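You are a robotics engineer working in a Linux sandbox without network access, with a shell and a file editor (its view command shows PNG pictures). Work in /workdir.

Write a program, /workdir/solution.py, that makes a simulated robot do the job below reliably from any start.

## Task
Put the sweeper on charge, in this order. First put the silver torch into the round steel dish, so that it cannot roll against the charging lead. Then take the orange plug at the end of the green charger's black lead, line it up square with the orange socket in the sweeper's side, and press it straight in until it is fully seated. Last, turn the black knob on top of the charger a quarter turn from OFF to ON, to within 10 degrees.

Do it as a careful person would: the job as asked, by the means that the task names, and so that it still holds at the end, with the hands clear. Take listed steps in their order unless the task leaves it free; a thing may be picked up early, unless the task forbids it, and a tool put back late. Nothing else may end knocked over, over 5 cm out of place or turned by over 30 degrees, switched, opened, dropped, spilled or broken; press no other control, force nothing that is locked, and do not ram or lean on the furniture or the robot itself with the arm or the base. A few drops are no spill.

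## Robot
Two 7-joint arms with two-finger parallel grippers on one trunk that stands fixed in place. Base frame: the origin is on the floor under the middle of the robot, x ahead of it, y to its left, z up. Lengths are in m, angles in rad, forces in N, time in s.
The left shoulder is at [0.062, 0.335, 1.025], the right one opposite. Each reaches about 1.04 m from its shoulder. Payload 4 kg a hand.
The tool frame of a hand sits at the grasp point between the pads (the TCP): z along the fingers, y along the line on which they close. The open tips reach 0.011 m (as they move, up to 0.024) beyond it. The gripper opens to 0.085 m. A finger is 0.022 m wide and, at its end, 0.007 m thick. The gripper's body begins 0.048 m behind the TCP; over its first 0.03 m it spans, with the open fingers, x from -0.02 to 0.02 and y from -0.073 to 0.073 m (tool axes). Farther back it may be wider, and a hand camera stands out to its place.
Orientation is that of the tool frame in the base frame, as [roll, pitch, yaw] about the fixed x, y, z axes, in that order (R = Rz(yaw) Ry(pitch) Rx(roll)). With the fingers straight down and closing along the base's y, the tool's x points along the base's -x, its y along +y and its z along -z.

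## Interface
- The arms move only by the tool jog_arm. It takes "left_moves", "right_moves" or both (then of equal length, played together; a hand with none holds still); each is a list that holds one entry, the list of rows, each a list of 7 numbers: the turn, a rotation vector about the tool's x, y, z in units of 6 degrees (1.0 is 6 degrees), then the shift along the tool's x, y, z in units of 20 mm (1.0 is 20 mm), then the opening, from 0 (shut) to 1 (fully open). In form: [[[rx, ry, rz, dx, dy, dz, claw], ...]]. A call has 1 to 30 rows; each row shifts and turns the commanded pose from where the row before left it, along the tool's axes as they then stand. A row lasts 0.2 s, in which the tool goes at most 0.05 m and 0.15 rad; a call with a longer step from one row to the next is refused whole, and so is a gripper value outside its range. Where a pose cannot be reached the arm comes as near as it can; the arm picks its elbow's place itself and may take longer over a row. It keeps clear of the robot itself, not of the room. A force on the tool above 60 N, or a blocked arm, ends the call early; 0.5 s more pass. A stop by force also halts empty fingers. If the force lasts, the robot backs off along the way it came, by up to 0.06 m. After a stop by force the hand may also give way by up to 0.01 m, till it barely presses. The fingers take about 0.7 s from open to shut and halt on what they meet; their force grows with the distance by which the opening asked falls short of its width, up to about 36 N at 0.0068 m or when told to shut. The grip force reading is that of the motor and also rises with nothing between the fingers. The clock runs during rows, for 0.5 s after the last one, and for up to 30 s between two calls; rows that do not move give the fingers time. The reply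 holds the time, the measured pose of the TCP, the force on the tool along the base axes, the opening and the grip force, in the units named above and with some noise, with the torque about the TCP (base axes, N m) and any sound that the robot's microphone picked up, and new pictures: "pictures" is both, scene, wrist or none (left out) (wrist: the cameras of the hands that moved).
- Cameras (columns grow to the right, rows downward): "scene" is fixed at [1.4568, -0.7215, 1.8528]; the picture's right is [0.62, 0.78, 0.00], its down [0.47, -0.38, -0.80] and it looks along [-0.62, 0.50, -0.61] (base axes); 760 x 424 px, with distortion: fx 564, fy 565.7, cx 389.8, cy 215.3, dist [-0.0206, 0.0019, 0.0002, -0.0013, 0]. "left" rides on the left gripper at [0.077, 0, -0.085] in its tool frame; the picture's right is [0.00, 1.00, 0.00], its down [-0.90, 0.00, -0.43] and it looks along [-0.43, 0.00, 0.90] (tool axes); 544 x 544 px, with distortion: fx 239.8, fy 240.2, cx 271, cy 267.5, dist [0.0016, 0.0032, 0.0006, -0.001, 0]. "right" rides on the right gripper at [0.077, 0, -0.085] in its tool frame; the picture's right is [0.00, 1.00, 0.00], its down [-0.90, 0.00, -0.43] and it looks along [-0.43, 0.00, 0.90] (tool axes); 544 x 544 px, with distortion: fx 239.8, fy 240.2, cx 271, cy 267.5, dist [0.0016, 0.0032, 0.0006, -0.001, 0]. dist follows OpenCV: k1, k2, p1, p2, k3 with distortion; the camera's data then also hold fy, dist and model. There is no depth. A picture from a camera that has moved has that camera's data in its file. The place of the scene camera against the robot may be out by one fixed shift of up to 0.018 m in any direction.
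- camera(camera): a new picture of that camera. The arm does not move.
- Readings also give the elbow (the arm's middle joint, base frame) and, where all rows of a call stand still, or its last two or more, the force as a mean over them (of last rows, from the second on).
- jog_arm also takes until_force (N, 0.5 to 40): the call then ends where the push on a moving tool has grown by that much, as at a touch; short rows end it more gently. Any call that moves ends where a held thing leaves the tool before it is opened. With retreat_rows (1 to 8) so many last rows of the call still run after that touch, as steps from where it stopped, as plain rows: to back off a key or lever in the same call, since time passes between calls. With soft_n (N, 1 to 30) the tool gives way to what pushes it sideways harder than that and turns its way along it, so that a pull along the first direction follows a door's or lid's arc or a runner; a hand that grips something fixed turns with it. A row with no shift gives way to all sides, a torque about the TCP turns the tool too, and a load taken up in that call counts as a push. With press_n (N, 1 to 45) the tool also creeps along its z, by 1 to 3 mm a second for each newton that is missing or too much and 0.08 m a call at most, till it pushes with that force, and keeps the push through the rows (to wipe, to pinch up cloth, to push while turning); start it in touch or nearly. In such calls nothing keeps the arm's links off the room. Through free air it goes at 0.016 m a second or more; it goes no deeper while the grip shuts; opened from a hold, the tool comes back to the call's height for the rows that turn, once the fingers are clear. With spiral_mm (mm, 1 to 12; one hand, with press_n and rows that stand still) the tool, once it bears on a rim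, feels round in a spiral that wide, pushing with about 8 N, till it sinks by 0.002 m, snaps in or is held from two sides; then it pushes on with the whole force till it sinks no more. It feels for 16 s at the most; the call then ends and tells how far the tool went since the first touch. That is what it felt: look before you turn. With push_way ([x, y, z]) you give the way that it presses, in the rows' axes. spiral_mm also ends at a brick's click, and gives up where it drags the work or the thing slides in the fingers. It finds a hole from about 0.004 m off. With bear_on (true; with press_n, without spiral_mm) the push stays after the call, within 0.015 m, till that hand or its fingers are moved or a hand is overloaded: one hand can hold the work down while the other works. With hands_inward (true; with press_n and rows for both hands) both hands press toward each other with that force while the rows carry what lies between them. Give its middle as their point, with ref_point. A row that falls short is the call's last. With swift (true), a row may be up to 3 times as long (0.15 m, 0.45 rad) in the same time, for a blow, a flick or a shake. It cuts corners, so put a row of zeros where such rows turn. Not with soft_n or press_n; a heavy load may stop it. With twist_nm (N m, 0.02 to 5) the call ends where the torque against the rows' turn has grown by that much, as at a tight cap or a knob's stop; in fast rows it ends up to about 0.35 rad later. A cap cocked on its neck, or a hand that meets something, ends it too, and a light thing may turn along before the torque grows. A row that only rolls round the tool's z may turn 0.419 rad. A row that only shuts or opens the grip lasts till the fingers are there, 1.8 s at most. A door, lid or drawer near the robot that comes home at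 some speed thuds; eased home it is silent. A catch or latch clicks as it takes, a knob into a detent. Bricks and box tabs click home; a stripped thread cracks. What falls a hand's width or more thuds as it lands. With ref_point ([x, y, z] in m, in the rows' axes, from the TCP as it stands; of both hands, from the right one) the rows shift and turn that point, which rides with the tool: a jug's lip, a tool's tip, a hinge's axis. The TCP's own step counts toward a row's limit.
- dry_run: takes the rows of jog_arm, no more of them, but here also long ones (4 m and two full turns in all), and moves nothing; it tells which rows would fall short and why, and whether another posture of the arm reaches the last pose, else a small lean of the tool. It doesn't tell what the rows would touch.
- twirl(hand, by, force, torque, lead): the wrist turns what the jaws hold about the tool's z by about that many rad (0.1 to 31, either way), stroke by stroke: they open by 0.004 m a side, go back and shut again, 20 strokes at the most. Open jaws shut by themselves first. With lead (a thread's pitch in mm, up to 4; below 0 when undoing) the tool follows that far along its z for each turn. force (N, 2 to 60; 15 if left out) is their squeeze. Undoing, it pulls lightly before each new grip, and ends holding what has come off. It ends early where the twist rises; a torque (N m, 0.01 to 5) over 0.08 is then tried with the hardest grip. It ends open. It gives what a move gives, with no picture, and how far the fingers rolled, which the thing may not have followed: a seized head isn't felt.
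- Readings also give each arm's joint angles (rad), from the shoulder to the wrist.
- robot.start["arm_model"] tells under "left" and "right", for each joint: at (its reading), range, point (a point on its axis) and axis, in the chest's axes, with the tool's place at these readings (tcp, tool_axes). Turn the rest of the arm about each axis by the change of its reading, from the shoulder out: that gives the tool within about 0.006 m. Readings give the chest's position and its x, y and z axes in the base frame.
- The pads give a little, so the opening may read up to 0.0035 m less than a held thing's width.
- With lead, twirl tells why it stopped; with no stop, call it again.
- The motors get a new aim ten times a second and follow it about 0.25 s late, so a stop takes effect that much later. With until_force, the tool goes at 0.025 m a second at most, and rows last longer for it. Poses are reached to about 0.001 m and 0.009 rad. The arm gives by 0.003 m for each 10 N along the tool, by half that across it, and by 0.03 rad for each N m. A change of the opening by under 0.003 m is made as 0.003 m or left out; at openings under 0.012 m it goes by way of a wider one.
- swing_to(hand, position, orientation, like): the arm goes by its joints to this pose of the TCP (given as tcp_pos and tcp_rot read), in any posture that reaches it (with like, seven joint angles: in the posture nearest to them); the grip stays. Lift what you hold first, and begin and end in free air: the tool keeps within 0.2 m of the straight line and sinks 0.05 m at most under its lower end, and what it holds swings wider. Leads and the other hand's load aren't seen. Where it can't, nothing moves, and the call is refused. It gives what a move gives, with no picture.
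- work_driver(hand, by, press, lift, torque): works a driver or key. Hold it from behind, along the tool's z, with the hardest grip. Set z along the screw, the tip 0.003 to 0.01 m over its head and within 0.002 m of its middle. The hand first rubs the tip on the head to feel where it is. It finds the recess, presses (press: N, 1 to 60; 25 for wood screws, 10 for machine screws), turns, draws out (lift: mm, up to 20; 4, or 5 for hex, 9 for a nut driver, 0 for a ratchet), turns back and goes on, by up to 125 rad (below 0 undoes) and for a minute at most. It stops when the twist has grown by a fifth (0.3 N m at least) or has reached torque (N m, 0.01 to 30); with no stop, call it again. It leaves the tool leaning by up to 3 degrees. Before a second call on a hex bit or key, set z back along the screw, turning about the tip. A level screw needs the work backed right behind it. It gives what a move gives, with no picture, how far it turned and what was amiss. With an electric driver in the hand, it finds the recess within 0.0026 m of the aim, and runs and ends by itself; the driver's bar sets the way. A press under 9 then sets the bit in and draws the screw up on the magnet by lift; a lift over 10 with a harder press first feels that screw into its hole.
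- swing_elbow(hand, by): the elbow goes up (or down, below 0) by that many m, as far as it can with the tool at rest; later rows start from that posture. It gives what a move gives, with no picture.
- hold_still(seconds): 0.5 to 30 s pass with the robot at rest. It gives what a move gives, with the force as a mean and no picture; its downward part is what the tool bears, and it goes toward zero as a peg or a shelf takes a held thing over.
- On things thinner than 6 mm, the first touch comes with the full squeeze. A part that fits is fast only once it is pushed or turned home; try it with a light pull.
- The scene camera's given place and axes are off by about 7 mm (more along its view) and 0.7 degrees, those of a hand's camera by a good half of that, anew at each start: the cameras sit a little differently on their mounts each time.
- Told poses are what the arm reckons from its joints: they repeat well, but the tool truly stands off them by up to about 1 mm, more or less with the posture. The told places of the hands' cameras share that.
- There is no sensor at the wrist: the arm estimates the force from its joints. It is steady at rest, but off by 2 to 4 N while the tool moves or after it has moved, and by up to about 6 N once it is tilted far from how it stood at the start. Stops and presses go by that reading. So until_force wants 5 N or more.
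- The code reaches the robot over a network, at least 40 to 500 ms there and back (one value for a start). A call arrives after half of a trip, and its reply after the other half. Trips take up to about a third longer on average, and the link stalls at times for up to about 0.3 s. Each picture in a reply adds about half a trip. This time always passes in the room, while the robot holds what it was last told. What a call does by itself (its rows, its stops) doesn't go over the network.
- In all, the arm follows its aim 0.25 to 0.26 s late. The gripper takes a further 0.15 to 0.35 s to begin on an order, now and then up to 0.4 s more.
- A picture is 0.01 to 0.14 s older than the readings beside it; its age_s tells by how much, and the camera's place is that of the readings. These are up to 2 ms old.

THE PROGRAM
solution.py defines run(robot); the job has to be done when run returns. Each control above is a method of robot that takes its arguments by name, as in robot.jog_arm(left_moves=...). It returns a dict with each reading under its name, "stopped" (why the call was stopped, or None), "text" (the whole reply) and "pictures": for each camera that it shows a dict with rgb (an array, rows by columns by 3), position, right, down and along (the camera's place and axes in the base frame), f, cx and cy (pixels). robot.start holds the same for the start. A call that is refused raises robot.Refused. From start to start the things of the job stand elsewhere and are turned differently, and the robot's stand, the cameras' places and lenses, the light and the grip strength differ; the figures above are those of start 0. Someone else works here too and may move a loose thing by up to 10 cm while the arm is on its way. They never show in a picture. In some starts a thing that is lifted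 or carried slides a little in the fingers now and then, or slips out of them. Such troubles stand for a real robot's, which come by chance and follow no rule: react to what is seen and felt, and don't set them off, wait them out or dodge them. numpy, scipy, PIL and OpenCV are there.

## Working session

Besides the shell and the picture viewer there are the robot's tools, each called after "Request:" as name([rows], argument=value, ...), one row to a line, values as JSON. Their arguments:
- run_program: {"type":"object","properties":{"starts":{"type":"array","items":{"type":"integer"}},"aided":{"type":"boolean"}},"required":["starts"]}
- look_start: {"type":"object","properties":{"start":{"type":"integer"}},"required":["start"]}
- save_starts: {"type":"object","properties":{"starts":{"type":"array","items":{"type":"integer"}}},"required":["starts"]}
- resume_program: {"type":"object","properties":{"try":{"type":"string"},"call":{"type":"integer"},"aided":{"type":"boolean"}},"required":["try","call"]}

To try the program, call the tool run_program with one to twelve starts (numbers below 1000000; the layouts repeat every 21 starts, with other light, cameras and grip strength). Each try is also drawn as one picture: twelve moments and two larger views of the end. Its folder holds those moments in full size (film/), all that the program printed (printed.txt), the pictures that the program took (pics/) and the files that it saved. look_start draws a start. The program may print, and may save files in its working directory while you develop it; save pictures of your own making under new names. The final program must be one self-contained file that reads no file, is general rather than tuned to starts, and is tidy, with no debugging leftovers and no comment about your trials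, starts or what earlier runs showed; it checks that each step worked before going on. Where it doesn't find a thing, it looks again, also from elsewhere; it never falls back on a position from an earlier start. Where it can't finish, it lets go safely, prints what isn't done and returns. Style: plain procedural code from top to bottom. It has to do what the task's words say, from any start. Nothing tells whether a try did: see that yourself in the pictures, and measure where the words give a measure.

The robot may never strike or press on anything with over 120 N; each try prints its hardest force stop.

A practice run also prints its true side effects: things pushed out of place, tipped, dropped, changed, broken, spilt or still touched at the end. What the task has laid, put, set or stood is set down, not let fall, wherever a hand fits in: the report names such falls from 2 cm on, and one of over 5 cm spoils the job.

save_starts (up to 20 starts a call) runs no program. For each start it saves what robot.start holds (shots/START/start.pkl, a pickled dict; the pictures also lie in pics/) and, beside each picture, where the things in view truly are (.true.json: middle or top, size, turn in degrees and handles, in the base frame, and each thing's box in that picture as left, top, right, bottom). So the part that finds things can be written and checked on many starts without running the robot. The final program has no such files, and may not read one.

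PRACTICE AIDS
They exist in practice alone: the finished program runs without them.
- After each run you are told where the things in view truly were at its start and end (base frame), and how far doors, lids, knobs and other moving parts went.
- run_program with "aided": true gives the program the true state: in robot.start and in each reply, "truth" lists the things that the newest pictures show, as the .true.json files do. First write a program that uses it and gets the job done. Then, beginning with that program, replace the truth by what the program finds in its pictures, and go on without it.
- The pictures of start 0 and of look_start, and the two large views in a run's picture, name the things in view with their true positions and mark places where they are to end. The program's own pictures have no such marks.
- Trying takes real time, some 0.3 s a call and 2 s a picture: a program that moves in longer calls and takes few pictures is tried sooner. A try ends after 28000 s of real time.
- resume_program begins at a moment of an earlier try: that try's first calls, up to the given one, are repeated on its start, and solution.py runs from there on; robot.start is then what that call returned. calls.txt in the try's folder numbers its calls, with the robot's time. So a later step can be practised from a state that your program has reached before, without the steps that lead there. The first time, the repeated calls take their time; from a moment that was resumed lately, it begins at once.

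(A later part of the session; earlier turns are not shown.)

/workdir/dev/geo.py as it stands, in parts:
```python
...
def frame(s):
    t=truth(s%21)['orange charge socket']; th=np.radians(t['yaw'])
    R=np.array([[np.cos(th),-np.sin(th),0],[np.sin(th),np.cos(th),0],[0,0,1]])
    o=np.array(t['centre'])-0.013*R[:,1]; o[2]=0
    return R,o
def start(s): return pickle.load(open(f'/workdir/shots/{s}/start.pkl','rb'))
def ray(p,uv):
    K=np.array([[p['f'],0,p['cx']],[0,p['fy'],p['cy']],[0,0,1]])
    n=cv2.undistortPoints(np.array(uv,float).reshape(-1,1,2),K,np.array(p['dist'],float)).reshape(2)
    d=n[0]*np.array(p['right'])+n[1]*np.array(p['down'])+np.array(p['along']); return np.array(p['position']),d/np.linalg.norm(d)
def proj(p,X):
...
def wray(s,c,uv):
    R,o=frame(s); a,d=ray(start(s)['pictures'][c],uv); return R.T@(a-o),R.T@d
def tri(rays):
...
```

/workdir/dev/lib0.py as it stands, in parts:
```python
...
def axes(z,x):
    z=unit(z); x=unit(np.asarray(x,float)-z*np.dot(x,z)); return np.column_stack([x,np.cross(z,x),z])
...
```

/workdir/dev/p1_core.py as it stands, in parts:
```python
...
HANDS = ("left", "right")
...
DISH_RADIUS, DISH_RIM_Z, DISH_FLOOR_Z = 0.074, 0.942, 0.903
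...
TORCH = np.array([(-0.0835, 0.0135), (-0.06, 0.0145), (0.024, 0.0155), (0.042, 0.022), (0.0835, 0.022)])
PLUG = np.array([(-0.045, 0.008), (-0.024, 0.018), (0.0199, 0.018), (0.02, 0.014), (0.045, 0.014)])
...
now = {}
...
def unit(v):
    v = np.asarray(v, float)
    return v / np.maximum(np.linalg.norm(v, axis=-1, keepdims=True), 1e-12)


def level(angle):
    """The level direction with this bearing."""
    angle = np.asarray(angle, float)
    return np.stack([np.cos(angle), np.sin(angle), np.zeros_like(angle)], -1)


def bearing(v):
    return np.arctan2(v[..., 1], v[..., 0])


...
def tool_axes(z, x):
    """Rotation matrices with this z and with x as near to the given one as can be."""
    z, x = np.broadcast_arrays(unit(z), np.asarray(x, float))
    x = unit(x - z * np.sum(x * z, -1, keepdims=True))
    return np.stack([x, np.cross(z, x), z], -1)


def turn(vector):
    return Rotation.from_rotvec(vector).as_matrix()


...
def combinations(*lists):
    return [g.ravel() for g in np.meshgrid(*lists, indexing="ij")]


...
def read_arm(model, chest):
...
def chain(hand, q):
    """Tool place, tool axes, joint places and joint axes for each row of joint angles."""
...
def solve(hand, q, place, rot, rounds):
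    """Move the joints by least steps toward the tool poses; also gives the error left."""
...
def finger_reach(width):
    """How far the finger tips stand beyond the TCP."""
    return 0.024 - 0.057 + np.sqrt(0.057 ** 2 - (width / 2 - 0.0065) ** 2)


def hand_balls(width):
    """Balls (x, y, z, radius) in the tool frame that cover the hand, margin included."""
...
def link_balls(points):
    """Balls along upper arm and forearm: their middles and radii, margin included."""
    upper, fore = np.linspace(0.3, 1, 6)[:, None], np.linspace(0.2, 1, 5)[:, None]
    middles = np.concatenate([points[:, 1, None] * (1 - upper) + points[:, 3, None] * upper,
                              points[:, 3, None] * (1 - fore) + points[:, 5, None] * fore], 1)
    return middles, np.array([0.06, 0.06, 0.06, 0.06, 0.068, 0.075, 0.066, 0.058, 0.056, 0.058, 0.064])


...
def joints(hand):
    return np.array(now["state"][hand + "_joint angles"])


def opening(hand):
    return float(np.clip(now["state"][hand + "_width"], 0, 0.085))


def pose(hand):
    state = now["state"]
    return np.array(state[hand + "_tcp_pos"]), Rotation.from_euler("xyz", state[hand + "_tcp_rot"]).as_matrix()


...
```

View /workdir/dev/m1.png

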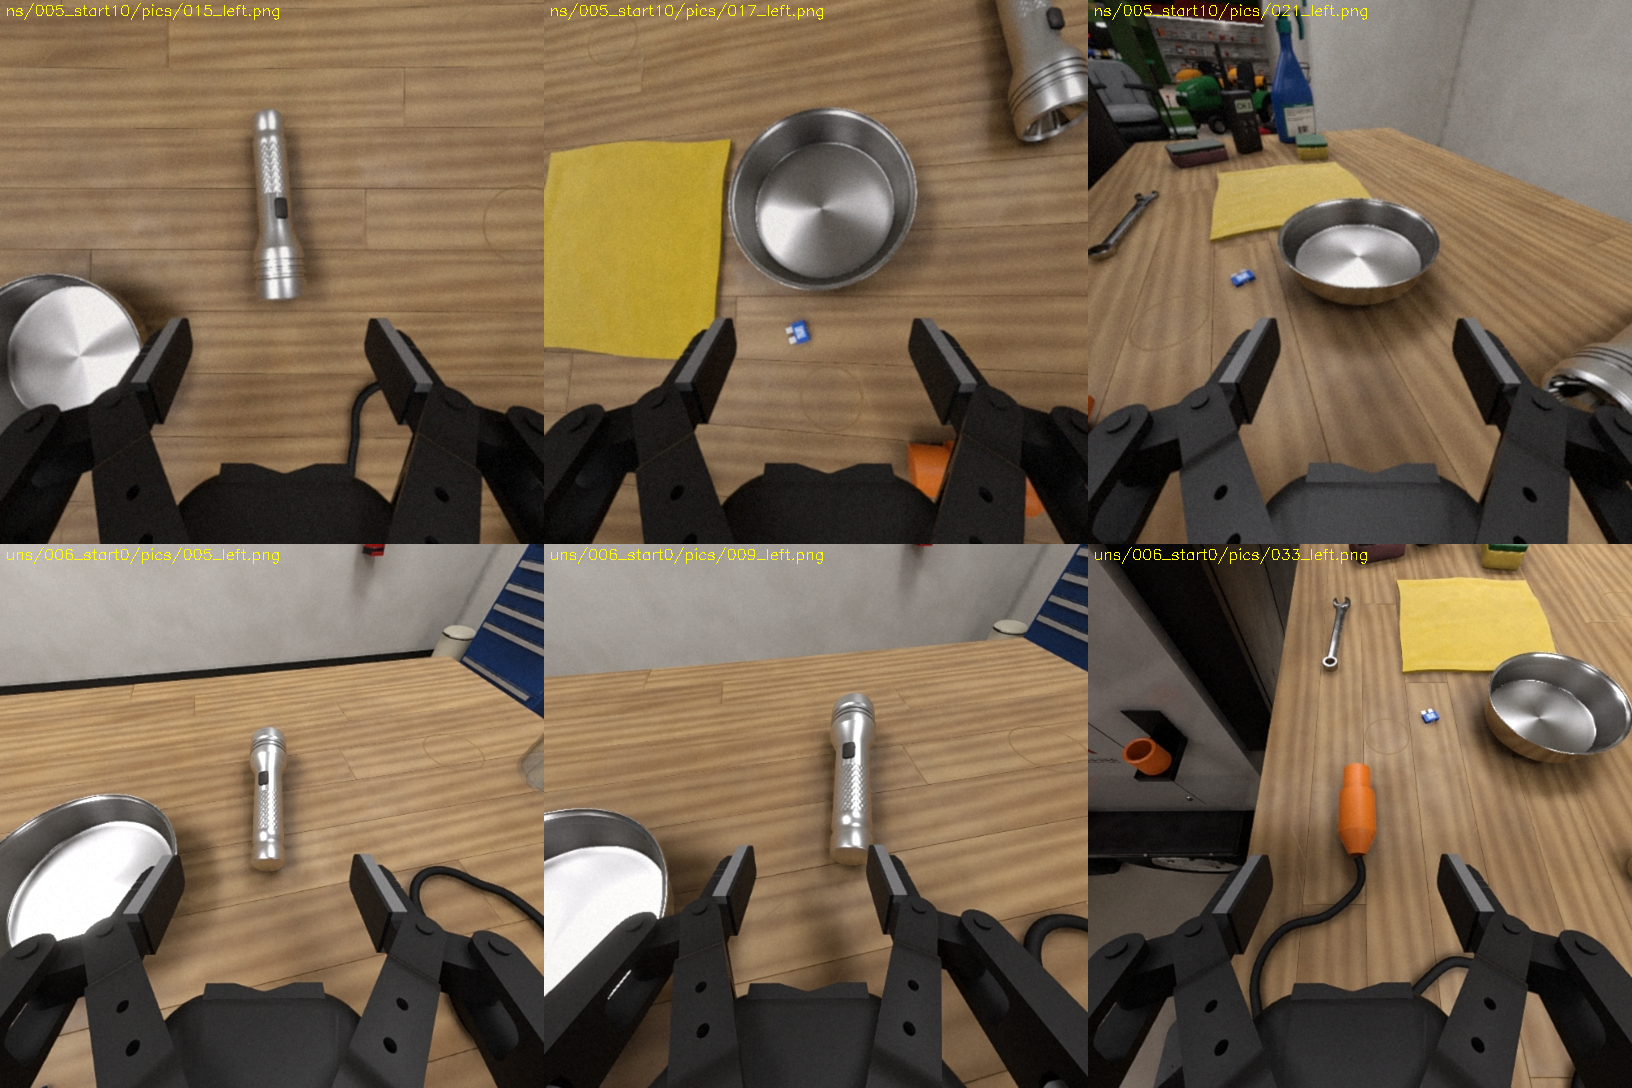

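```bash
cd /workdir; cat > dev/p2_vision.py <<'EOF'
# ---------------------------------------------------------------- pictures

def ramp(x, low, high):
    return np.clip((x - low) / (high - low), 0, 1)


def eye_of(view):
    return view["position"] + view["axes"] @ now["mount"][view["camera"]]


def project(view, points):
    local = (points - eye_of(view)) @ view["axes"]
    x, y = np.moveaxis(np.clip(local[..., :2] / np.maximum(local[..., 2:], 1e-3), -2.5, 2.5), -1, 0)
    (k1, k2, p1, p2, k3), r2 = view["dist"], x * x + y * y
    bend = 1 + r2 * (k1 + r2 * (k2 + r2 * k3))
    bent = [x * bend + 2 * p1 * x * y + p2 * (r2 + 2 * x * x), y * bend + 2 * p2 * x * y + p1 * (r2 + 2 * y * y)]
    return np.stack(bent, -1) * view["focal"] + view["centre"]


def values_at(image, pixels):
    return ndimage.map_coordinates(image, [pixels[..., 1], pixels[..., 0]], order=1)


def corners(xs, ys, zs):
    return np.column_stack(combinations(xs, ys, zs))


def unhidden(view):
    """1 where a picture shows the room, 0 where the robot stands in the way."""
    clear = np.ones(view["light"].shape, np.float32)
    for hand in HANDS:
        place, rot = pose(hand)
        middles, radii = link_balls(chain(hand, joints(hand))[2])
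        middles, width = middles[0], opening(hand)
        if hand != view["camera"]:
            balls = hand_balls(width)
            middles, radii = np.vstack([middles, place + balls[:, :3] @ rot.T]), np.append(radii, balls[:, 3])
        for middle, radius in zip(middles, radii):
            depth = (middle - eye_of(view)) @ view["axes"][:, 2]
            if depth > 2 * radius:
                x, y = project(view, middle)
                cv2.circle(clear, (int(x), int(y)), int(0.85 * view["focal"][0] * radius / depth), 0, -1)
        tip, half = finger_reach(width), width / 2
        parts = [corners([-0.022, 0.022], [-0.075, 0.075], [-0.075, -0.052])]
        for side in (-1, 1):
            pad = corners([-0.012, 0.012], side * (half + np.array([0, 0.009])), [tip, tip - 0.04])
            joint = corners([-0.018, 0.018], side * (half + np.array([0, 0.026])), [tip - 0.036])
            parts += [pad, np.vstack([joint, corners([-0.02, 0.02], [side * 0.01, side * 0.07], [-0.06])])]
        for part in parts:
            if ((place + part @ rot.T - eye_of(view)) @ view["axes"][:, 2]).min() > 0.01:
                cv2.fillConvexPoly(clear, cv2.convexHull(project(view, place + part @ rot.T).astype(np.int32)), 0)
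    return clear


def as_view(camera, picture):
    """A picture with its camera's data and, for each pixel, how much it looks like each material."""
    rgb = cv2.GaussianBlur(np.asarray(picture["rgb"], np.float32), (0, 0), 0.7)
    red, green, blue = np.moveaxis(rgb + 2, -1, 0)
    view = {"camera": camera, "position": np.array(picture["position"], float), "light": red,
            "axes": tool_axes(picture["along"], picture["right"]), "dist": picture.get("dist", np.zeros(5)),
            "focal": np.array([picture["f"], picture.get("fy", picture["f"])]),
            "centre": np.array([picture["cx"], picture["cy"]]), "redness": red - green, "shade": -green}
    warm, yellow = np.log(red / green), np.log(green / blue)
    clear, lit = unhidden(view), ramp(green, 25, 45)
    woody = (warm > 0.1) & (warm < 0.42) & (yellow > 0.18) & (yellow < 0.65) & (red > 90)
    wood_tone = np.median((warm + yellow)[woody]) if woody.mean() > 0.02 else 0.55
    tone = warm + yellow - wood_tone
    grey = ramp(-tone, 0.14, 0.34) * ramp(tone, -0.95, -0.75) * ramp(warm, -0.22, -0.12)
    orange = ramp(warm, 0.38, 0.52) * ramp(yellow, 0.4, 0.6) * ramp(red, 35, 60)
    green_paint = ramp(-warm, 0.04, 0.16) * ramp(-np.abs(yellow), -0.35, -0.2) * lit
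    view.update(clear=clear, orange=orange * clear, green=green_paint * clear, dark=(1 - ramp(green, 35, 65)) * clear,
                white=ramp(red, 100, 150) * ramp(-np.abs(warm) - np.abs(yellow), -0.35, -0.2) * clear,
                steel=grey * lit * clear, silver=(2 * grey - 1) * ramp(green, 45, 75) * clear,
                wood=ramp(-np.abs(tone), -0.3, -0.18) * ramp(red, 45, 70) * clear)
    return view


def snap(camera):
    view = as_view(camera, now["robot"].camera(camera=camera)["pictures"][camera])
    if camera in HANDS:
        check_mount(view)
    return view


# ---------------------------------------------------------------- finding things by their pattern

def pattern_of(name, along, across):
    """What a thing looks like from above: (material, where, weight), in the thing's own frame."""
    ring = np.hypot(along, across)
    if name == "charger":
        top = (np.abs(along + 0.047) < 0.088) & (np.abs(across - 0.026) < 0.079)
        label = (np.abs(along + 0.088) < 0.036) & (np.abs(across - 0.026) < 0.067)
        return [("green", top & ~label & (ring > 0.02), 0.5), ("white", label, 0.4), ("green", label, -0.4),
                ("dark", ring < 0.016, 0.1)]
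    if name == "dish":
        return [("steel", ring < DISH_RADIUS - 0.002, 1), ("steel", np.abs(ring - DISH_RADIUS - 0.012) < 0.01, -1)]
    if name == "socket":
        return [("orange", ring < 0.018, 1), ("orange", np.abs(ring - 0.048) < 0.012, -2), ("wood", ring < 0.05, -1)]
    outline = PLUG if name == "plug" else TORCH
    out = np.maximum(np.abs(across) - np.interp(along, *outline.T), np.abs(along) - outline[-1, 0])
    if name == "plug":
        return [("orange", out < 0, 0.9), ("orange", (out > 0.003) & (out < 0.02), -1),
                ("dark", np.hypot(along + 0.058, 1.5 * across) < 0.012, 0.2)]
    return [("silver", out < -0.003, 0.5), ("silver", (out > 0) & (out < 0.016), -0.5)]


def search(name, view, centre, reach, height, allowed=None):
    """Lay a thing's pattern over the picture in all places and turns: best score, place and bearing."""
    grain, span = {"charger": (0.006, 30), "dish": (0.004, 24)}.get(name, (0.003, 35))
    steps = grain * np.arange(-int(reach / grain) - span, int(reach / grain) + span + 1)
    places = np.stack(np.broadcast_arrays(centre[0] + steps[:, None], centre[1] + steps, height), -1)
    pixels = project(view, places)
    barred = np.linalg.norm((places - centre)[..., :2], axis=-1) > reach
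    if allowed:
        barred |= ~allowed(places)
    offsets = grain * np.arange(-span, span + 1)
    layers = {layer: values_at(view[layer], pixels) for layer, _, _ in pattern_of(name, offsets, offsets)}
    best = -np.inf, centre, 0.0
    for angle in np.radians(np.arange(0, 360, 360 if name in ("dish", "socket") else 7.5)):
        along = np.cos(angle) * offsets[:, None] + np.sin(angle) * offsets
        across = np.cos(angle) * offsets - np.sin(angle) * offsets[:, None]
        kernels = dict.fromkeys(layers, 0)
        for layer, where, weight in pattern_of(name, along, across):
            kernels[layer] = kernels[layer] + np.float32(weight * where / where.sum())
        score = sum(cv2.filter2D(layers[layer], -1, kernels[layer]) for layer in layers) - 9 * barred
        at = np.unravel_index(score.argmax(), score.shape)
        if score[at] > best[0]:
            best = score[at], places[at], angle
    return best


# ---------------------------------------------------------------- measuring things by their edges

def solid(outline):
    """The visible border of a round solid along x: points on it and their direction, clockwise in the picture."""
    angles = np.linspace(0, 2 * np.pi, 72, endpoint=False)
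    ring = np.column_stack([0 * angles, np.cos(angles), np.sin(angles)])

    def border(to_pixels):
        hulls, points, ways = [], [], []
        for piece in zip(outline, outline[1:]):
            rims = np.vstack([[spot, 0, 0] + radius * ring for spot, radius in piece])
            pixels = to_pixels(rims).astype(np.float32)
            order = cv2.convexHull(pixels, returnPoints=False)[:, 0]
            hulls.append((rims[order], pixels[order]))
        for rim, pixels in hulls:
            on, way = along_lines(rim, np.roll(rim, -1, 0), to_pixels)
            outer = [all(cv2.pointPolygonTest(other, tuple(map(float, pixel)), True) < -0.01
                         for _, other in hulls if other is not pixels) for pixel in to_pixels(on)]
            points.append(on[outer])
            ways.append(way[outer])
        return np.vstack(points), np.vstack(ways)

    return border


def along_lines(starts, ends, to_pixels):
    """Points along straight lines, two pixels apart, and the lines' directions."""
    lengths = np.append(0, np.cumsum(np.linalg.norm(to_pixels(ends) - to_pixels(starts), axis=1)))
    at = np.interp(np.arange(1, lengths[-1], max(2, lengths[-1] / 600)), lengths, np.arange(len(lengths)))
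    line = np.minimum(at.astype(int), len(starts) - 1)
    return starts[line] + (at - line)[:, None] * (ends - starts)[line], unit(ends - starts)[line]


def lines(*paths):
    """A border made of fixed paths, each clockwise round the thing as the camera sees it."""
    starts, ends = (np.vstack([np.array(path, float)[part] for path in paths]) for part in (np.s_[:-1], np.s_[1:]))
    return lambda to_pixels: along_lines(starts, ends, to_pixels)


def circle(radius):
    return radius * level(np.linspace(0, -2 * np.pi, 73))


def edges_near(view, layer, pixels, outward, window):
    """How far out from each pixel the layer falls off most steeply, and how steeply."""
    steps = np.arange(-window - 1.5, window + 1.6, 0.5)
    sideways = outward[:, None, None, ::-1] * [1, -1] * np.array([-1, 0, 1])[:, None, None]
    profile = values_at(view[layer], pixels[:, None, None] + sideways + steps[:, None] * outward[:, None, None]).mean(1)
    fall = profile[:, :-4] - profile[:, 4:]
    peak = 1 + (fall * np.exp(-0.5 * (steps[2:-2] / window) ** 2))[:, 1:-1].argmax(1)
    before, top, after = (fall[np.arange(len(fall)), peak + k] for k in (-1, 0, 1))
    nudge = 0.25 * (after - before) / np.maximum(2 * top - before - after, 1e-6)
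    inside = (pixels > window + 2).all(1) & (pixels < np.array(view[layer].shape[::-1]) - window - 3).all(1)
    return steps[2:-2][peak] + np.clip(nudge, -0.5, 0.5), np.where(inside & (np.abs(nudge) < 0.6), np.maximum(top, 0), 0)


def fit_edges(views, layer, border, place, rot, doubt, contrast, windows=(9, 6, 4, 2.5, 2), masked=True):
    """Shift and turn a shape until its border lies on the edges in the pictures.

    `doubt` tells how far the guess may be off: three shifts and three turns in the shape's own axes.
    Gives the pose and the share of the border that was seen in its place.
    """
    change, doubt = np.zeros(6), np.array(doubt) + 1e-7

    def pixels_of(view, points, change):
        return project(view, place + (change[:3] + points @ turn(change[3:]).T) @ rot.T)

    for window in windows:
        slopes, misses, trust = [], [], []
        for view in views:
            points, ways = border(lambda p: pixels_of(view, p, change))
            pixels = pixels_of(view, points, change)
            outward = unit(pixels_of(view, points + 1e-4 * ways, change) - pixels)[:, ::-1] * [1, -1]
            miss, strength = edges_near(view, layer, pixels, outward, window)
            shown = values_at(view["clear"], pixels + 3 * outward) > 0.5 if masked else miss < np.inf
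            slope = [np.sum((pixels_of(view, points, change + step) - pixels) * outward, 1) for step in 1e-5 * np.eye(6)]
            slopes.append(np.transpose(slope)[shown] * 1e5 * doubt)
            misses.append(miss[shown])
            trust.append(ramp(strength[shown], 0.3 * contrast, contrast))
        slopes, misses, trust = np.vstack(slopes), np.hstack(misses), np.hstack(trust)
        if trust.sum() < 12:
            return place, rot, 0.0
        step, left = np.zeros(6), misses
        for scale in window * np.array([1, 0.6, 0.4, 0.3, 0.2, 0.2]):
            weighted = slopes.T * (0.25 * trust / (1 + (left / scale) ** 2) ** 2)
            step = np.linalg.solve(weighted @ slopes + np.eye(6), weighted @ misses - change / doubt)
            left = misses - slopes @ step
        change = change + step * doubt
    return place + rot @ change[:3], rot @ turn(change[3:]), np.mean(trust * (np.abs(left) < 1))


def finger_borders():
    """The open fingers' borders as the hand's camera sees them, in the tool frame."""
    right = np.array([(-0.011, 0.0425, -0.015), (-0.011, 0.0425, 0.011), (0.011, 0.0425, 0.011),
                      (0.011, 0.0495, 0.011), (0.011, 0.0495, -0.004)])
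    return lines(right, right[::-1] * [1, -1, 1])


def check_mount(view):
    """A camera sits a little off its told place; its own open fingers show by how much."""
    hand = view["camera"]
    if opening(hand) < 0.0845:
        return
    now["backlit"][hand] = np.maximum(now["backlit"].get(hand, 0), view["light"])
    plain = dict(view, fingers=-np.minimum(now["backlit"][hand], 130))
    place, rot = pose(hand)
    on, ways = finger_borders()(lambda p: project(view, place + p @ rot.T))
    on, ways = place + on[::3] @ rot.T, ways[::3] @ rot.T
    outward = unit(project(view, on + 1e-4 * ways) - project(view, on))[:, ::-1] * [1, -1]
    steps = np.arange(-0.012, 0.0121, 0.0012)
    shifts = (corners(steps, steps, 2 * steps[5:-5]) + now["mount"][hand]) @ view["axes"].T
    pixels = project(view, on + shifts[:, None])
    fall = values_at(plain["fingers"], pixels - 2.5 * outward) - values_at(plain["fingers"], pixels + 2.5 * outward)
    guess = place + shifts[np.minimum(fall, 60).sum(1).argmax()]
    seen, _, share = fit_edges([plain], "fingers", finger_borders(), guess, rot, [0.003] * 3 + [0] * 3, 25,
                               (4, 3, 2, 2), masked=False)
    if share > now["mount_share"].get(hand, 0.4):
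        now["mount"][hand], now["mount_share"][hand] = now["mount"][hand] - (seen - place) @ view["axes"], share
EOF
cat > dev/vis.py <<'EOF'
import sys,time; sys.path.insert(0,'/workdir/dev')
import geo
for f in ('p1_core','p2_vision'): exec(open(f'/workdir/dev/{f}.py').read())
np.set_printoptions(precision=4,suppress=True,linewidth=200)
def init(st):
    now.clear(); now.update(state=st,room={},arms={h:read_arm(st['arm_model'][h],np.array(st['chest position'])) for h in HANDS},width={h:.085 for h in HANDS},mount={c:np.zeros(3) for c in ('scene',)+HANDS},backlit={},mount_share={})
def draw(im,px,col=(0,255,0),k=1):
    for x,y in px: cv2.circle(im,(int((x+.5)*k*8-4),int((y+.5)*k*8-4)),8,col,-1,cv2.LINE_AA,3)
EOF
cat > dev/t_mount.py <<'EOF'
exec(open('/workdir/dev/vis.py').read())
ims=[];M={'left':[],'right':[]}
for s in range(40):
    st=geo.start(s); init(st)
    for h in HANDS:
        v=as_view(h,st['pictures'][h]); t=time.time(); check_mount(v)
        if h in now['mount_share']: M[h].append(now['mount'][h])
        print(s,h,now['mount'][h],round(now['mount_share'].get(h,0),2),round(time.time()-t,2),end=' | ')
        if s<6:
            p,R=pose(h); f=lambda q:project(v,p+q@R.T); on,_=finger_borders()(f)
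            im=cv2.resize(st['pictures'][h]['rgb'][:,:,::-1]*1.0*(0.6+0.4*v['clear'][...,None])*1.5,None,fx=2,fy=2).clip(0,255).astype(np.uint8); draw(im,f(on),k=2); ims.append(im[520:1000,150:950])
    print()
for h in HANDS: print(h,np.mean(M[h],0),np.std(M[h],0))
cv2.imwrite('/workdir/dev/m1.png',np.vstack([np.hstack(ims[i:i+2]) for i in range(0,6,2)]))
EOF
python3 dev/t_mount.py
```

```text
0 left [ 0.0019  0.     -0.0023] 0.67 0.04 | 0 right [-0.0009  0.0005  0.0066] 0.6 0.03 | 
1 left [ 0.0015  0.0008 -0.0084] 0.55 0.03 | 1 right [-0.0027 -0.0052  0.0031] 0.65 0.03 | 
2 left [ 0.0032  0.0028 -0.0023] 0.63 0.03 | 2 right [ 0.     -0.0038  0.0029] 0.64 0.03 | 
3 left [ 0.0058 -0.0019 -0.0119] 0.46 0.03 | 3 right [-0.0002 -0.0019  0.0084] 0.65 0.03 | 
4 left [ 0.0027  0.0033 -0.0102] 0.48 0.03 | 4 right [ 0.002   0.0053 -0.0013] 0.71 0.03 | 
5 left [ 0.0024  0.0025 -0.0088] 0.47 0.03 | 5 right [-0.001   0.004  -0.0008] 0.66 0.03 | 
6 left [0.0011 0.0004 0.0053] 0.62 0.03 | 6 right [0.0008 0.0005 0.0064] 0.63 0.03 | 
7 left [ 0.0064 -0.0008 -0.0092] 0.49 0.03 | 7 right [ 0.0038 -0.0013 -0.0024] 0.63 0.03 | 
8 left [0.0045 0.0007 0.0013] 0.48 0.03 | 8 right [ 0.0057  0.0008 -0.0031] 0.55 0.03 | 
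9 left [ 0.0024 -0.0083 -0.0105] 0.52 0.03 | 9 right [-0.0018 -0.0003  0.0053] 0.64 0.03 | 
10 left [-0.0035 -0.0025  0.0033] 0.6 0.03 | 10 right [-0.0001 -0.0003  0.0003] 0.59 0.02 | 
11 left [ 0.0019 -0.0006  0.0036] 0.47 0.03 | 11 right [-0.0017 -0.0023 -0.0015] 0.66 0.02 | 
12 left [ 0.007   0.0005 -0.0015] 0.46 0.03 | 12 right [ 0.0004  0.0008 -0.0032] 0.65 0.03 | 
13 left [ 0.0046  0.0009 -0.007 ] 0.52 0.03 | 13 right [-0.0028  0.0027  0.0012] 0.58 0.03 | 
14 left [-0.001  -0.0059 -0.0112] 0.52 0.03 | 14 right [-0.0002  0.0018 -0.0027] 0.7 0.02 | 
15 left [ 0.0045 -0.0035 -0.0114] 0.47 0.03 | 15 right [ 0.0005 -0.0023  0.0045] 0.67 0.03 | 
16 left [ 0.0031 -0.0007  0.0006] 0.6 0.03 | 16 right [-0.0007  0.0018  0.0059] 0.56 0.03 | 
17 left [-0.0028  0.0019 -0.0036] 0.65 0.02 | 17 right [0.0004 0.0003 0.0029] 0.64 0.02 | 
18 left [-0.0035 -0.0023 -0.0052] 0.63 0.03 | 18 right [-0.0007 -0.0003  0.0007] 0.61 0.03 | 
19 left [ 0.0045 -0.0039  0.001 ] 0.56 0.03 | 19 right [-0.0017 -0.001   0.001 ] 0.63 0.03 | 
20 left [ 0.0027 -0.0032 -0.0093] 0.47 0.03 | 20 right [0.0028 0.0008 0.0073] 0.55 0.03 | 
21 left [ 0.006  -0.0041 -0.0106] 0.52 0.03 | 21 right [ 0.0021 -0.0032  0.0142] 0.63 0.03 | 
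22 left [0.     0.0039 0.0045] 0.46 0.03 | 22 right [ 0.0016  0.0024 -0.0027] 0.65 0.03 | 
23 left [-0.0001  0.0046  0.0039] 0.53 0.03 | 23 right [0.0024 0.0003 0.006 ] 0.62 0.03 | 
24 left [ 0.0037 -0.0034  0.0014] 0.52 0.03 | 24 right [-0.0026  0.0005  0.0097] 0.57 0.03 | 
25 left [ 0.0014 -0.0001  0.0049] 0.47 0.03 | 25 right [-0.0019 -0.0049  0.0008] 0.66 0.03 | 
26 left [ 0.0003 -0.0047 -0.0044] 0.48 0.02 | 26 right [-0.0009 -0.0036  0.0011] 0.58 0.02 | 
27 left [-0.0003  0.0003  0.0019] 0.6 0.02 | 27 right [-0.0019  0.003   0.0061] 0.66 0.03 | 
28 left [-0.0017 -0.0003 -0.0079] 0.5 0.03 | 28 right [ 0.0039 -0.0018 -0.0019] 0.67 0.03 | 
29 left [-0.0007  0.0048  0.0108] 0.62 0.03 | 29 right [ 0.0022  0.0031 -0.0024] 0.64 0.02 | 
30 left [ 0.0054 -0.0051  0.001 ] 0.52 0.03 | 30 right [-0.0011  0.0038  0.0101] 0.64 0.03 | 
31 left [-0.003  -0.0002 -0.0051] 0.6 0.03 | 31 right [-0.0018  0.0003  0.0028] 0.5 0.02 | 
32 left [ 0.0029 -0.0004 -0.0114] 0.47 0.02 | 32 right [ 0.005  -0.0007  0.005 ] 0.55 0.03 | 
33 left [ 0.0002 -0.0067  0.0038] 0.44 0.03 | 33 right [ 0.0011 -0.0008  0.0034] 0.67 0.03 | 
34 left [-0.0008  0.0023  0.0014] 0.66 0.03 | 34 right [ 0.0013  0.0036 -0.007 ] 0.67 0.02 | 
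35 left [ 0.0024 -0.0016 -0.0125] 0.46 0.02 | 35 right [0.0013 0.0004 0.0079] 0.62 0.02 | 
36 left [ 0.0034 -0.     -0.0079] 0.52 0.02 | 36 right [-0.0032  0.0051 -0.0018] 0.64 0.02 | 
37 left [-0.0034  0.0002  0.0024] 0.48 0.03 | 37 right [-0.0006 -0.0052 -0.0024] 0.64 0.02 | 
38 left [-0.0001  0.0005 -0.0013] 0.69 0.02 | 38 right [ 0.0018 -0.0006  0.0081] 0.54 0.03 | 
39 left [0.001  0.0066 0.0036] 0.67 0.03 | 39 right [ 0.0064 -0.0021  0.0066] 0.7 0.03 | 
left [ 0.0017 -0.0006 -0.003 ] [0.0028 0.0032 0.0062]
right [0.0004 0.     0.0026] [0.0023 0.0026 0.0046]
```

View /workdir/dev/m1.png

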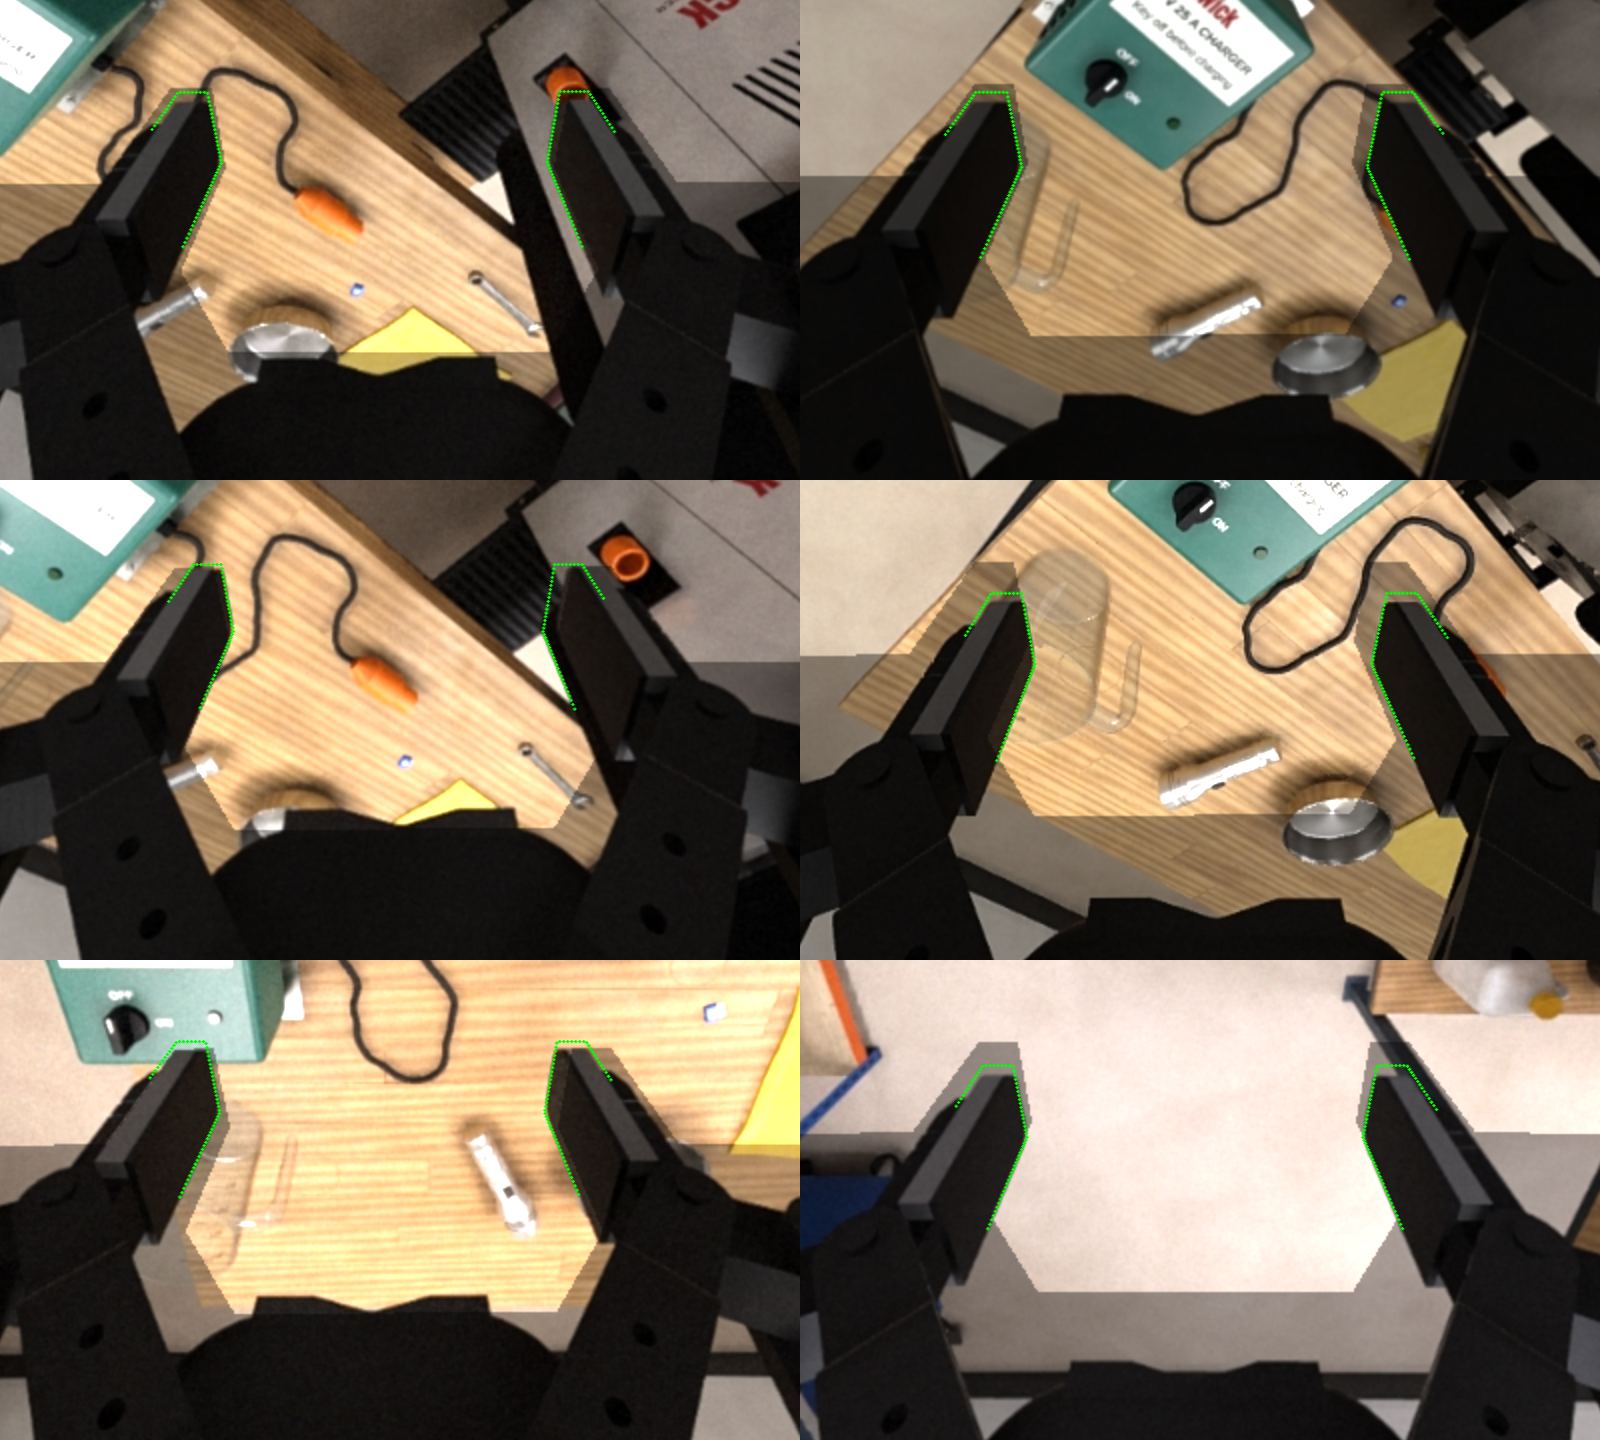

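```bash
cd /workdir; cat > dev/t_f.py <<'EOF'
exec(open('/workdir/dev/vis.py').read())
ims=[]
for s,h in ((2,'right'),(10,'right'),(18,'right')):
    st=geo.start(s); im=st['pictures'][h]['rgb'][:,:,::-1]
    g=((im/255.)**0.55*255).astype(np.uint8)
    c=cv2.resize(g[295:495,60:280],None,fx=4,fy=4,interpolation=cv2.INTER_CUBIC)
    for x in range(60,280,20): cv2.putText(c,str(x),((x-60)*4,12),0,0.4,(0,255,255)); cv2.line(c,((x-60)*4+2,0),((x-60)*4+2,20),(0,255,255))
    for y in range(300,495,20): cv2.putText(c,str(y),(0,(y-295)*4),0,0.4,(0,255,255)); cv2.line(c,(0,(y-295)*4+2),(20,(y-295)*4+2),(0,255,255))
    ims.append(c)
cv2.imwrite('/workdir/dev/m1.png',np.hstack(ims[:2]))
EOF
python3 dev/t_f.py
```

```text
(no output)
```

View /workdir/dev/m1.png

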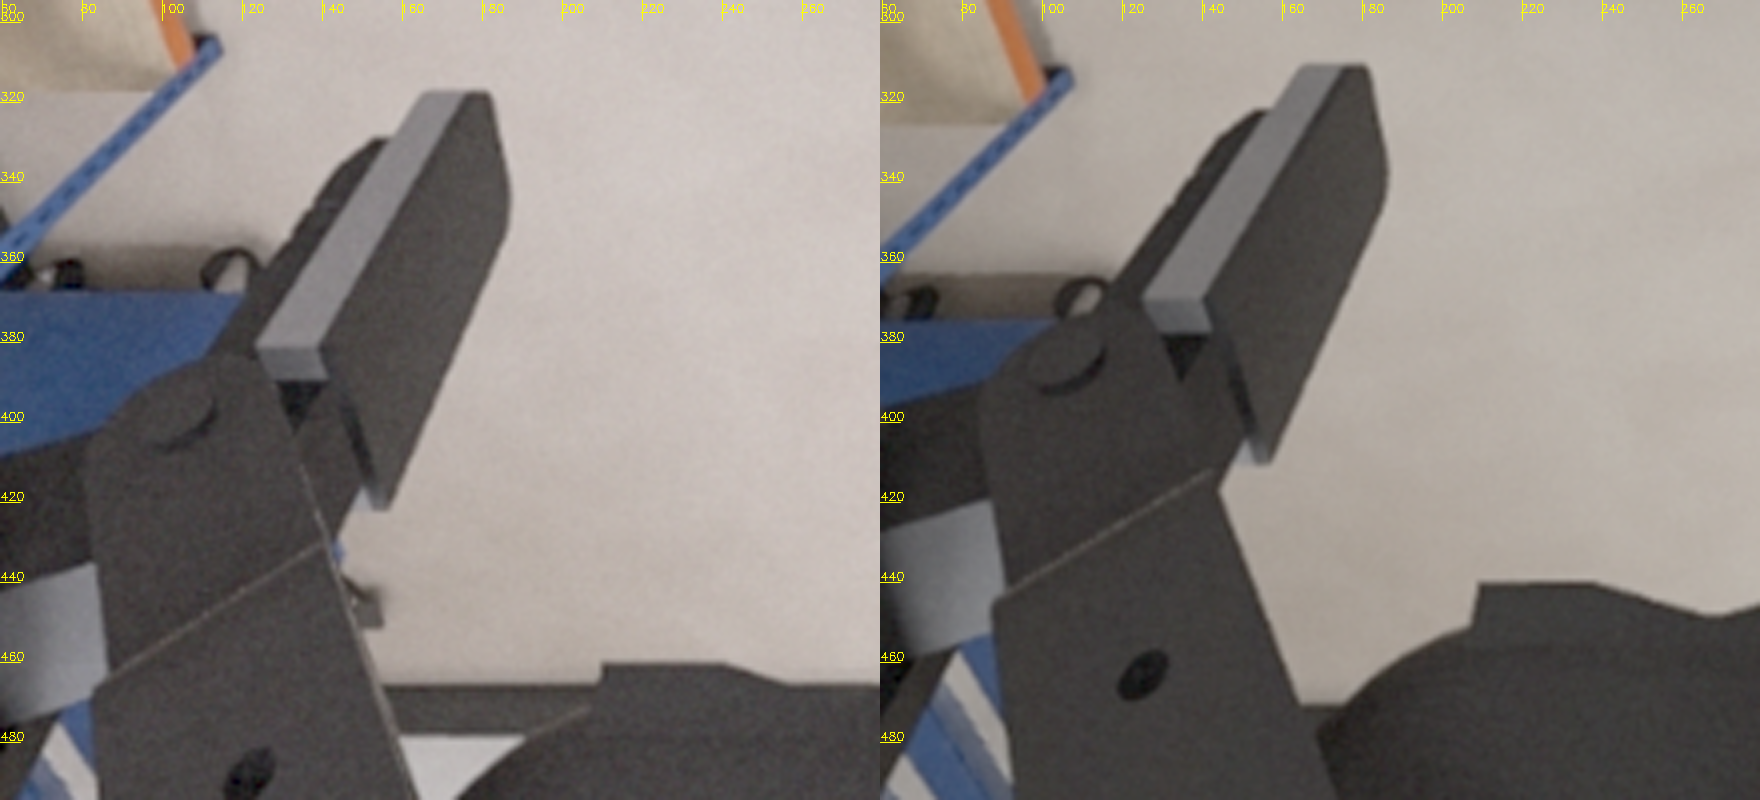

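```bash
cd /workdir; cat > dev/t_mount2.py <<'EOF'
exec(open('/workdir/dev/vis.py').read())
P=dict(x1=-0.011,z2=0.011,x3=0.0092,z3=0.0097,x5=0.0115,z5=-0.048)
def segs():
    return [[(P['x1'],.0426,-.02),(P['x1'],.0426,.002)],[(-.005,.0426,P['z2']),(.005,.0426,P['z2'])],[(P['x3'],.0435,P['z3']),(P['x3'],.049,P['z3'])]]
def finger_borders():
    r=[np.array(x) for x in segs()]
    return lines(*r,*[x[::-1]*[1,-1,1] for x in r])
data=[]
for s in range(40):
    st=geo.start(s); init(st)
    for h in HANDS:
        if h=='left' and s%21 not in (2,6,10,18): continue
        data.append((st,h,as_view(h,st['pictures'][h])))
def run():
    M=[];RES=[];S=[];PAL=[]
    for st,h,v in data:
        init(st); check_mount(v)
        if h not in now['mount_share']: continue
        p,R=pose(h); f=lambda q:project(v,p+q@R.T); res=[]
        for sg in segs():
            rr=[]
            for sgn in (1,-1):
                x=np.array(sg); x=x if sgn>0 else x[::-1]*[1,-1,1]
                on,w=lines(x)(f); px=f(on); out=unit(f(on+1e-4*w)-px)[:,::-1]*[1,-1]
                m,k=edges_near(dict(v,g=-np.minimum(v['light'],130)),'g',px,out,4); rr+=list(m[k>20])
            res.append(np.median(rr) if rr else np.nan)
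        M.append(R.T@v['axes']@now['mount'][h]); RES.append(res); S.append(now['mount_share'][h])
        # palm top row
        u=int(f(np.array([0.012,0.013,-0.048]))[0]); u2=int(f(np.array([0.012,-0.013,-0.048]))[0]); col=v['light'][400:520][:,[u,u2]].max(1); g=col[:-2]-col[2:]; k=np.argmax(g*(col[2:]<70)); 
        d=unit(v['axes']@np.array([0,(401+k-v['centre'][1])/v['focal'][1],1])); e=eye_of(v); PAL.append((R.T@(e-p),R.T@d,g[k]))
    M=np.array(M); print(P,len(M),'mean',M.mean(0),'sd',M.std(0),'res',np.nanmedian(RES,0),np.nanstd(RES,0),'share',np.mean(S),np.min(S))
    return PAL
for d in (0.0092,0.0085,0.0078):
    P['x3']=d; PAL=run()
for z in (-0.044,-0.048,-0.052):
    xs=np.array([e[0]+(z-e[2])*d[0]/d[2] for e,d,g in PAL if g>25]); print(z,np.median(xs),1.48*np.median(np.abs(xs-np.median(xs))))
EOF
python3 dev/t_mount2.py
```

```text
{'x1': -0.011, 'z2': 0.011, 'x3': 0.0092, 'z3': 0.0097, 'x5': 0.0115, 'z5': -0.048} 48 mean [-0.001   0.0003  0.0015] sd [0.003  0.0024 0.0044] res [-0.0118  0.001  -0.0224] [0.0304 0.2641 0.3662] share 0.942326 0.79860497
{'x1': -0.011, 'z2': 0.011, 'x3': 0.0085, 'z3': 0.0097, 'x5': 0.0115, 'z5': -0.048} 48 mean [-0.001   0.0003  0.001 ] sd [0.003  0.0024 0.0044] res [ 0.0124 -0.4333  0.3832] [0.0269 0.2823 0.4822] share 0.9048074 0.76317614
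{'x1': -0.011, 'z2': 0.011, 'x3': 0.0078, 'z3': 0.0097, 'x5': 0.0115, 'z5': -0.048} 48 mean [-0.001   0.0003  0.0007] sd [0.003  0.0024 0.0044] res [ 0.0108 -0.6972  0.9674] [0.0215 0.6198 0.9601] share 0.8139612 0.7378076
-0.044 -0.00028468896979595704 0.0019392229263891557
-0.048 0.007702272139649611 0.0016605310431425878
-0.052 0.015132909474676232 0.0016937383127688757
```

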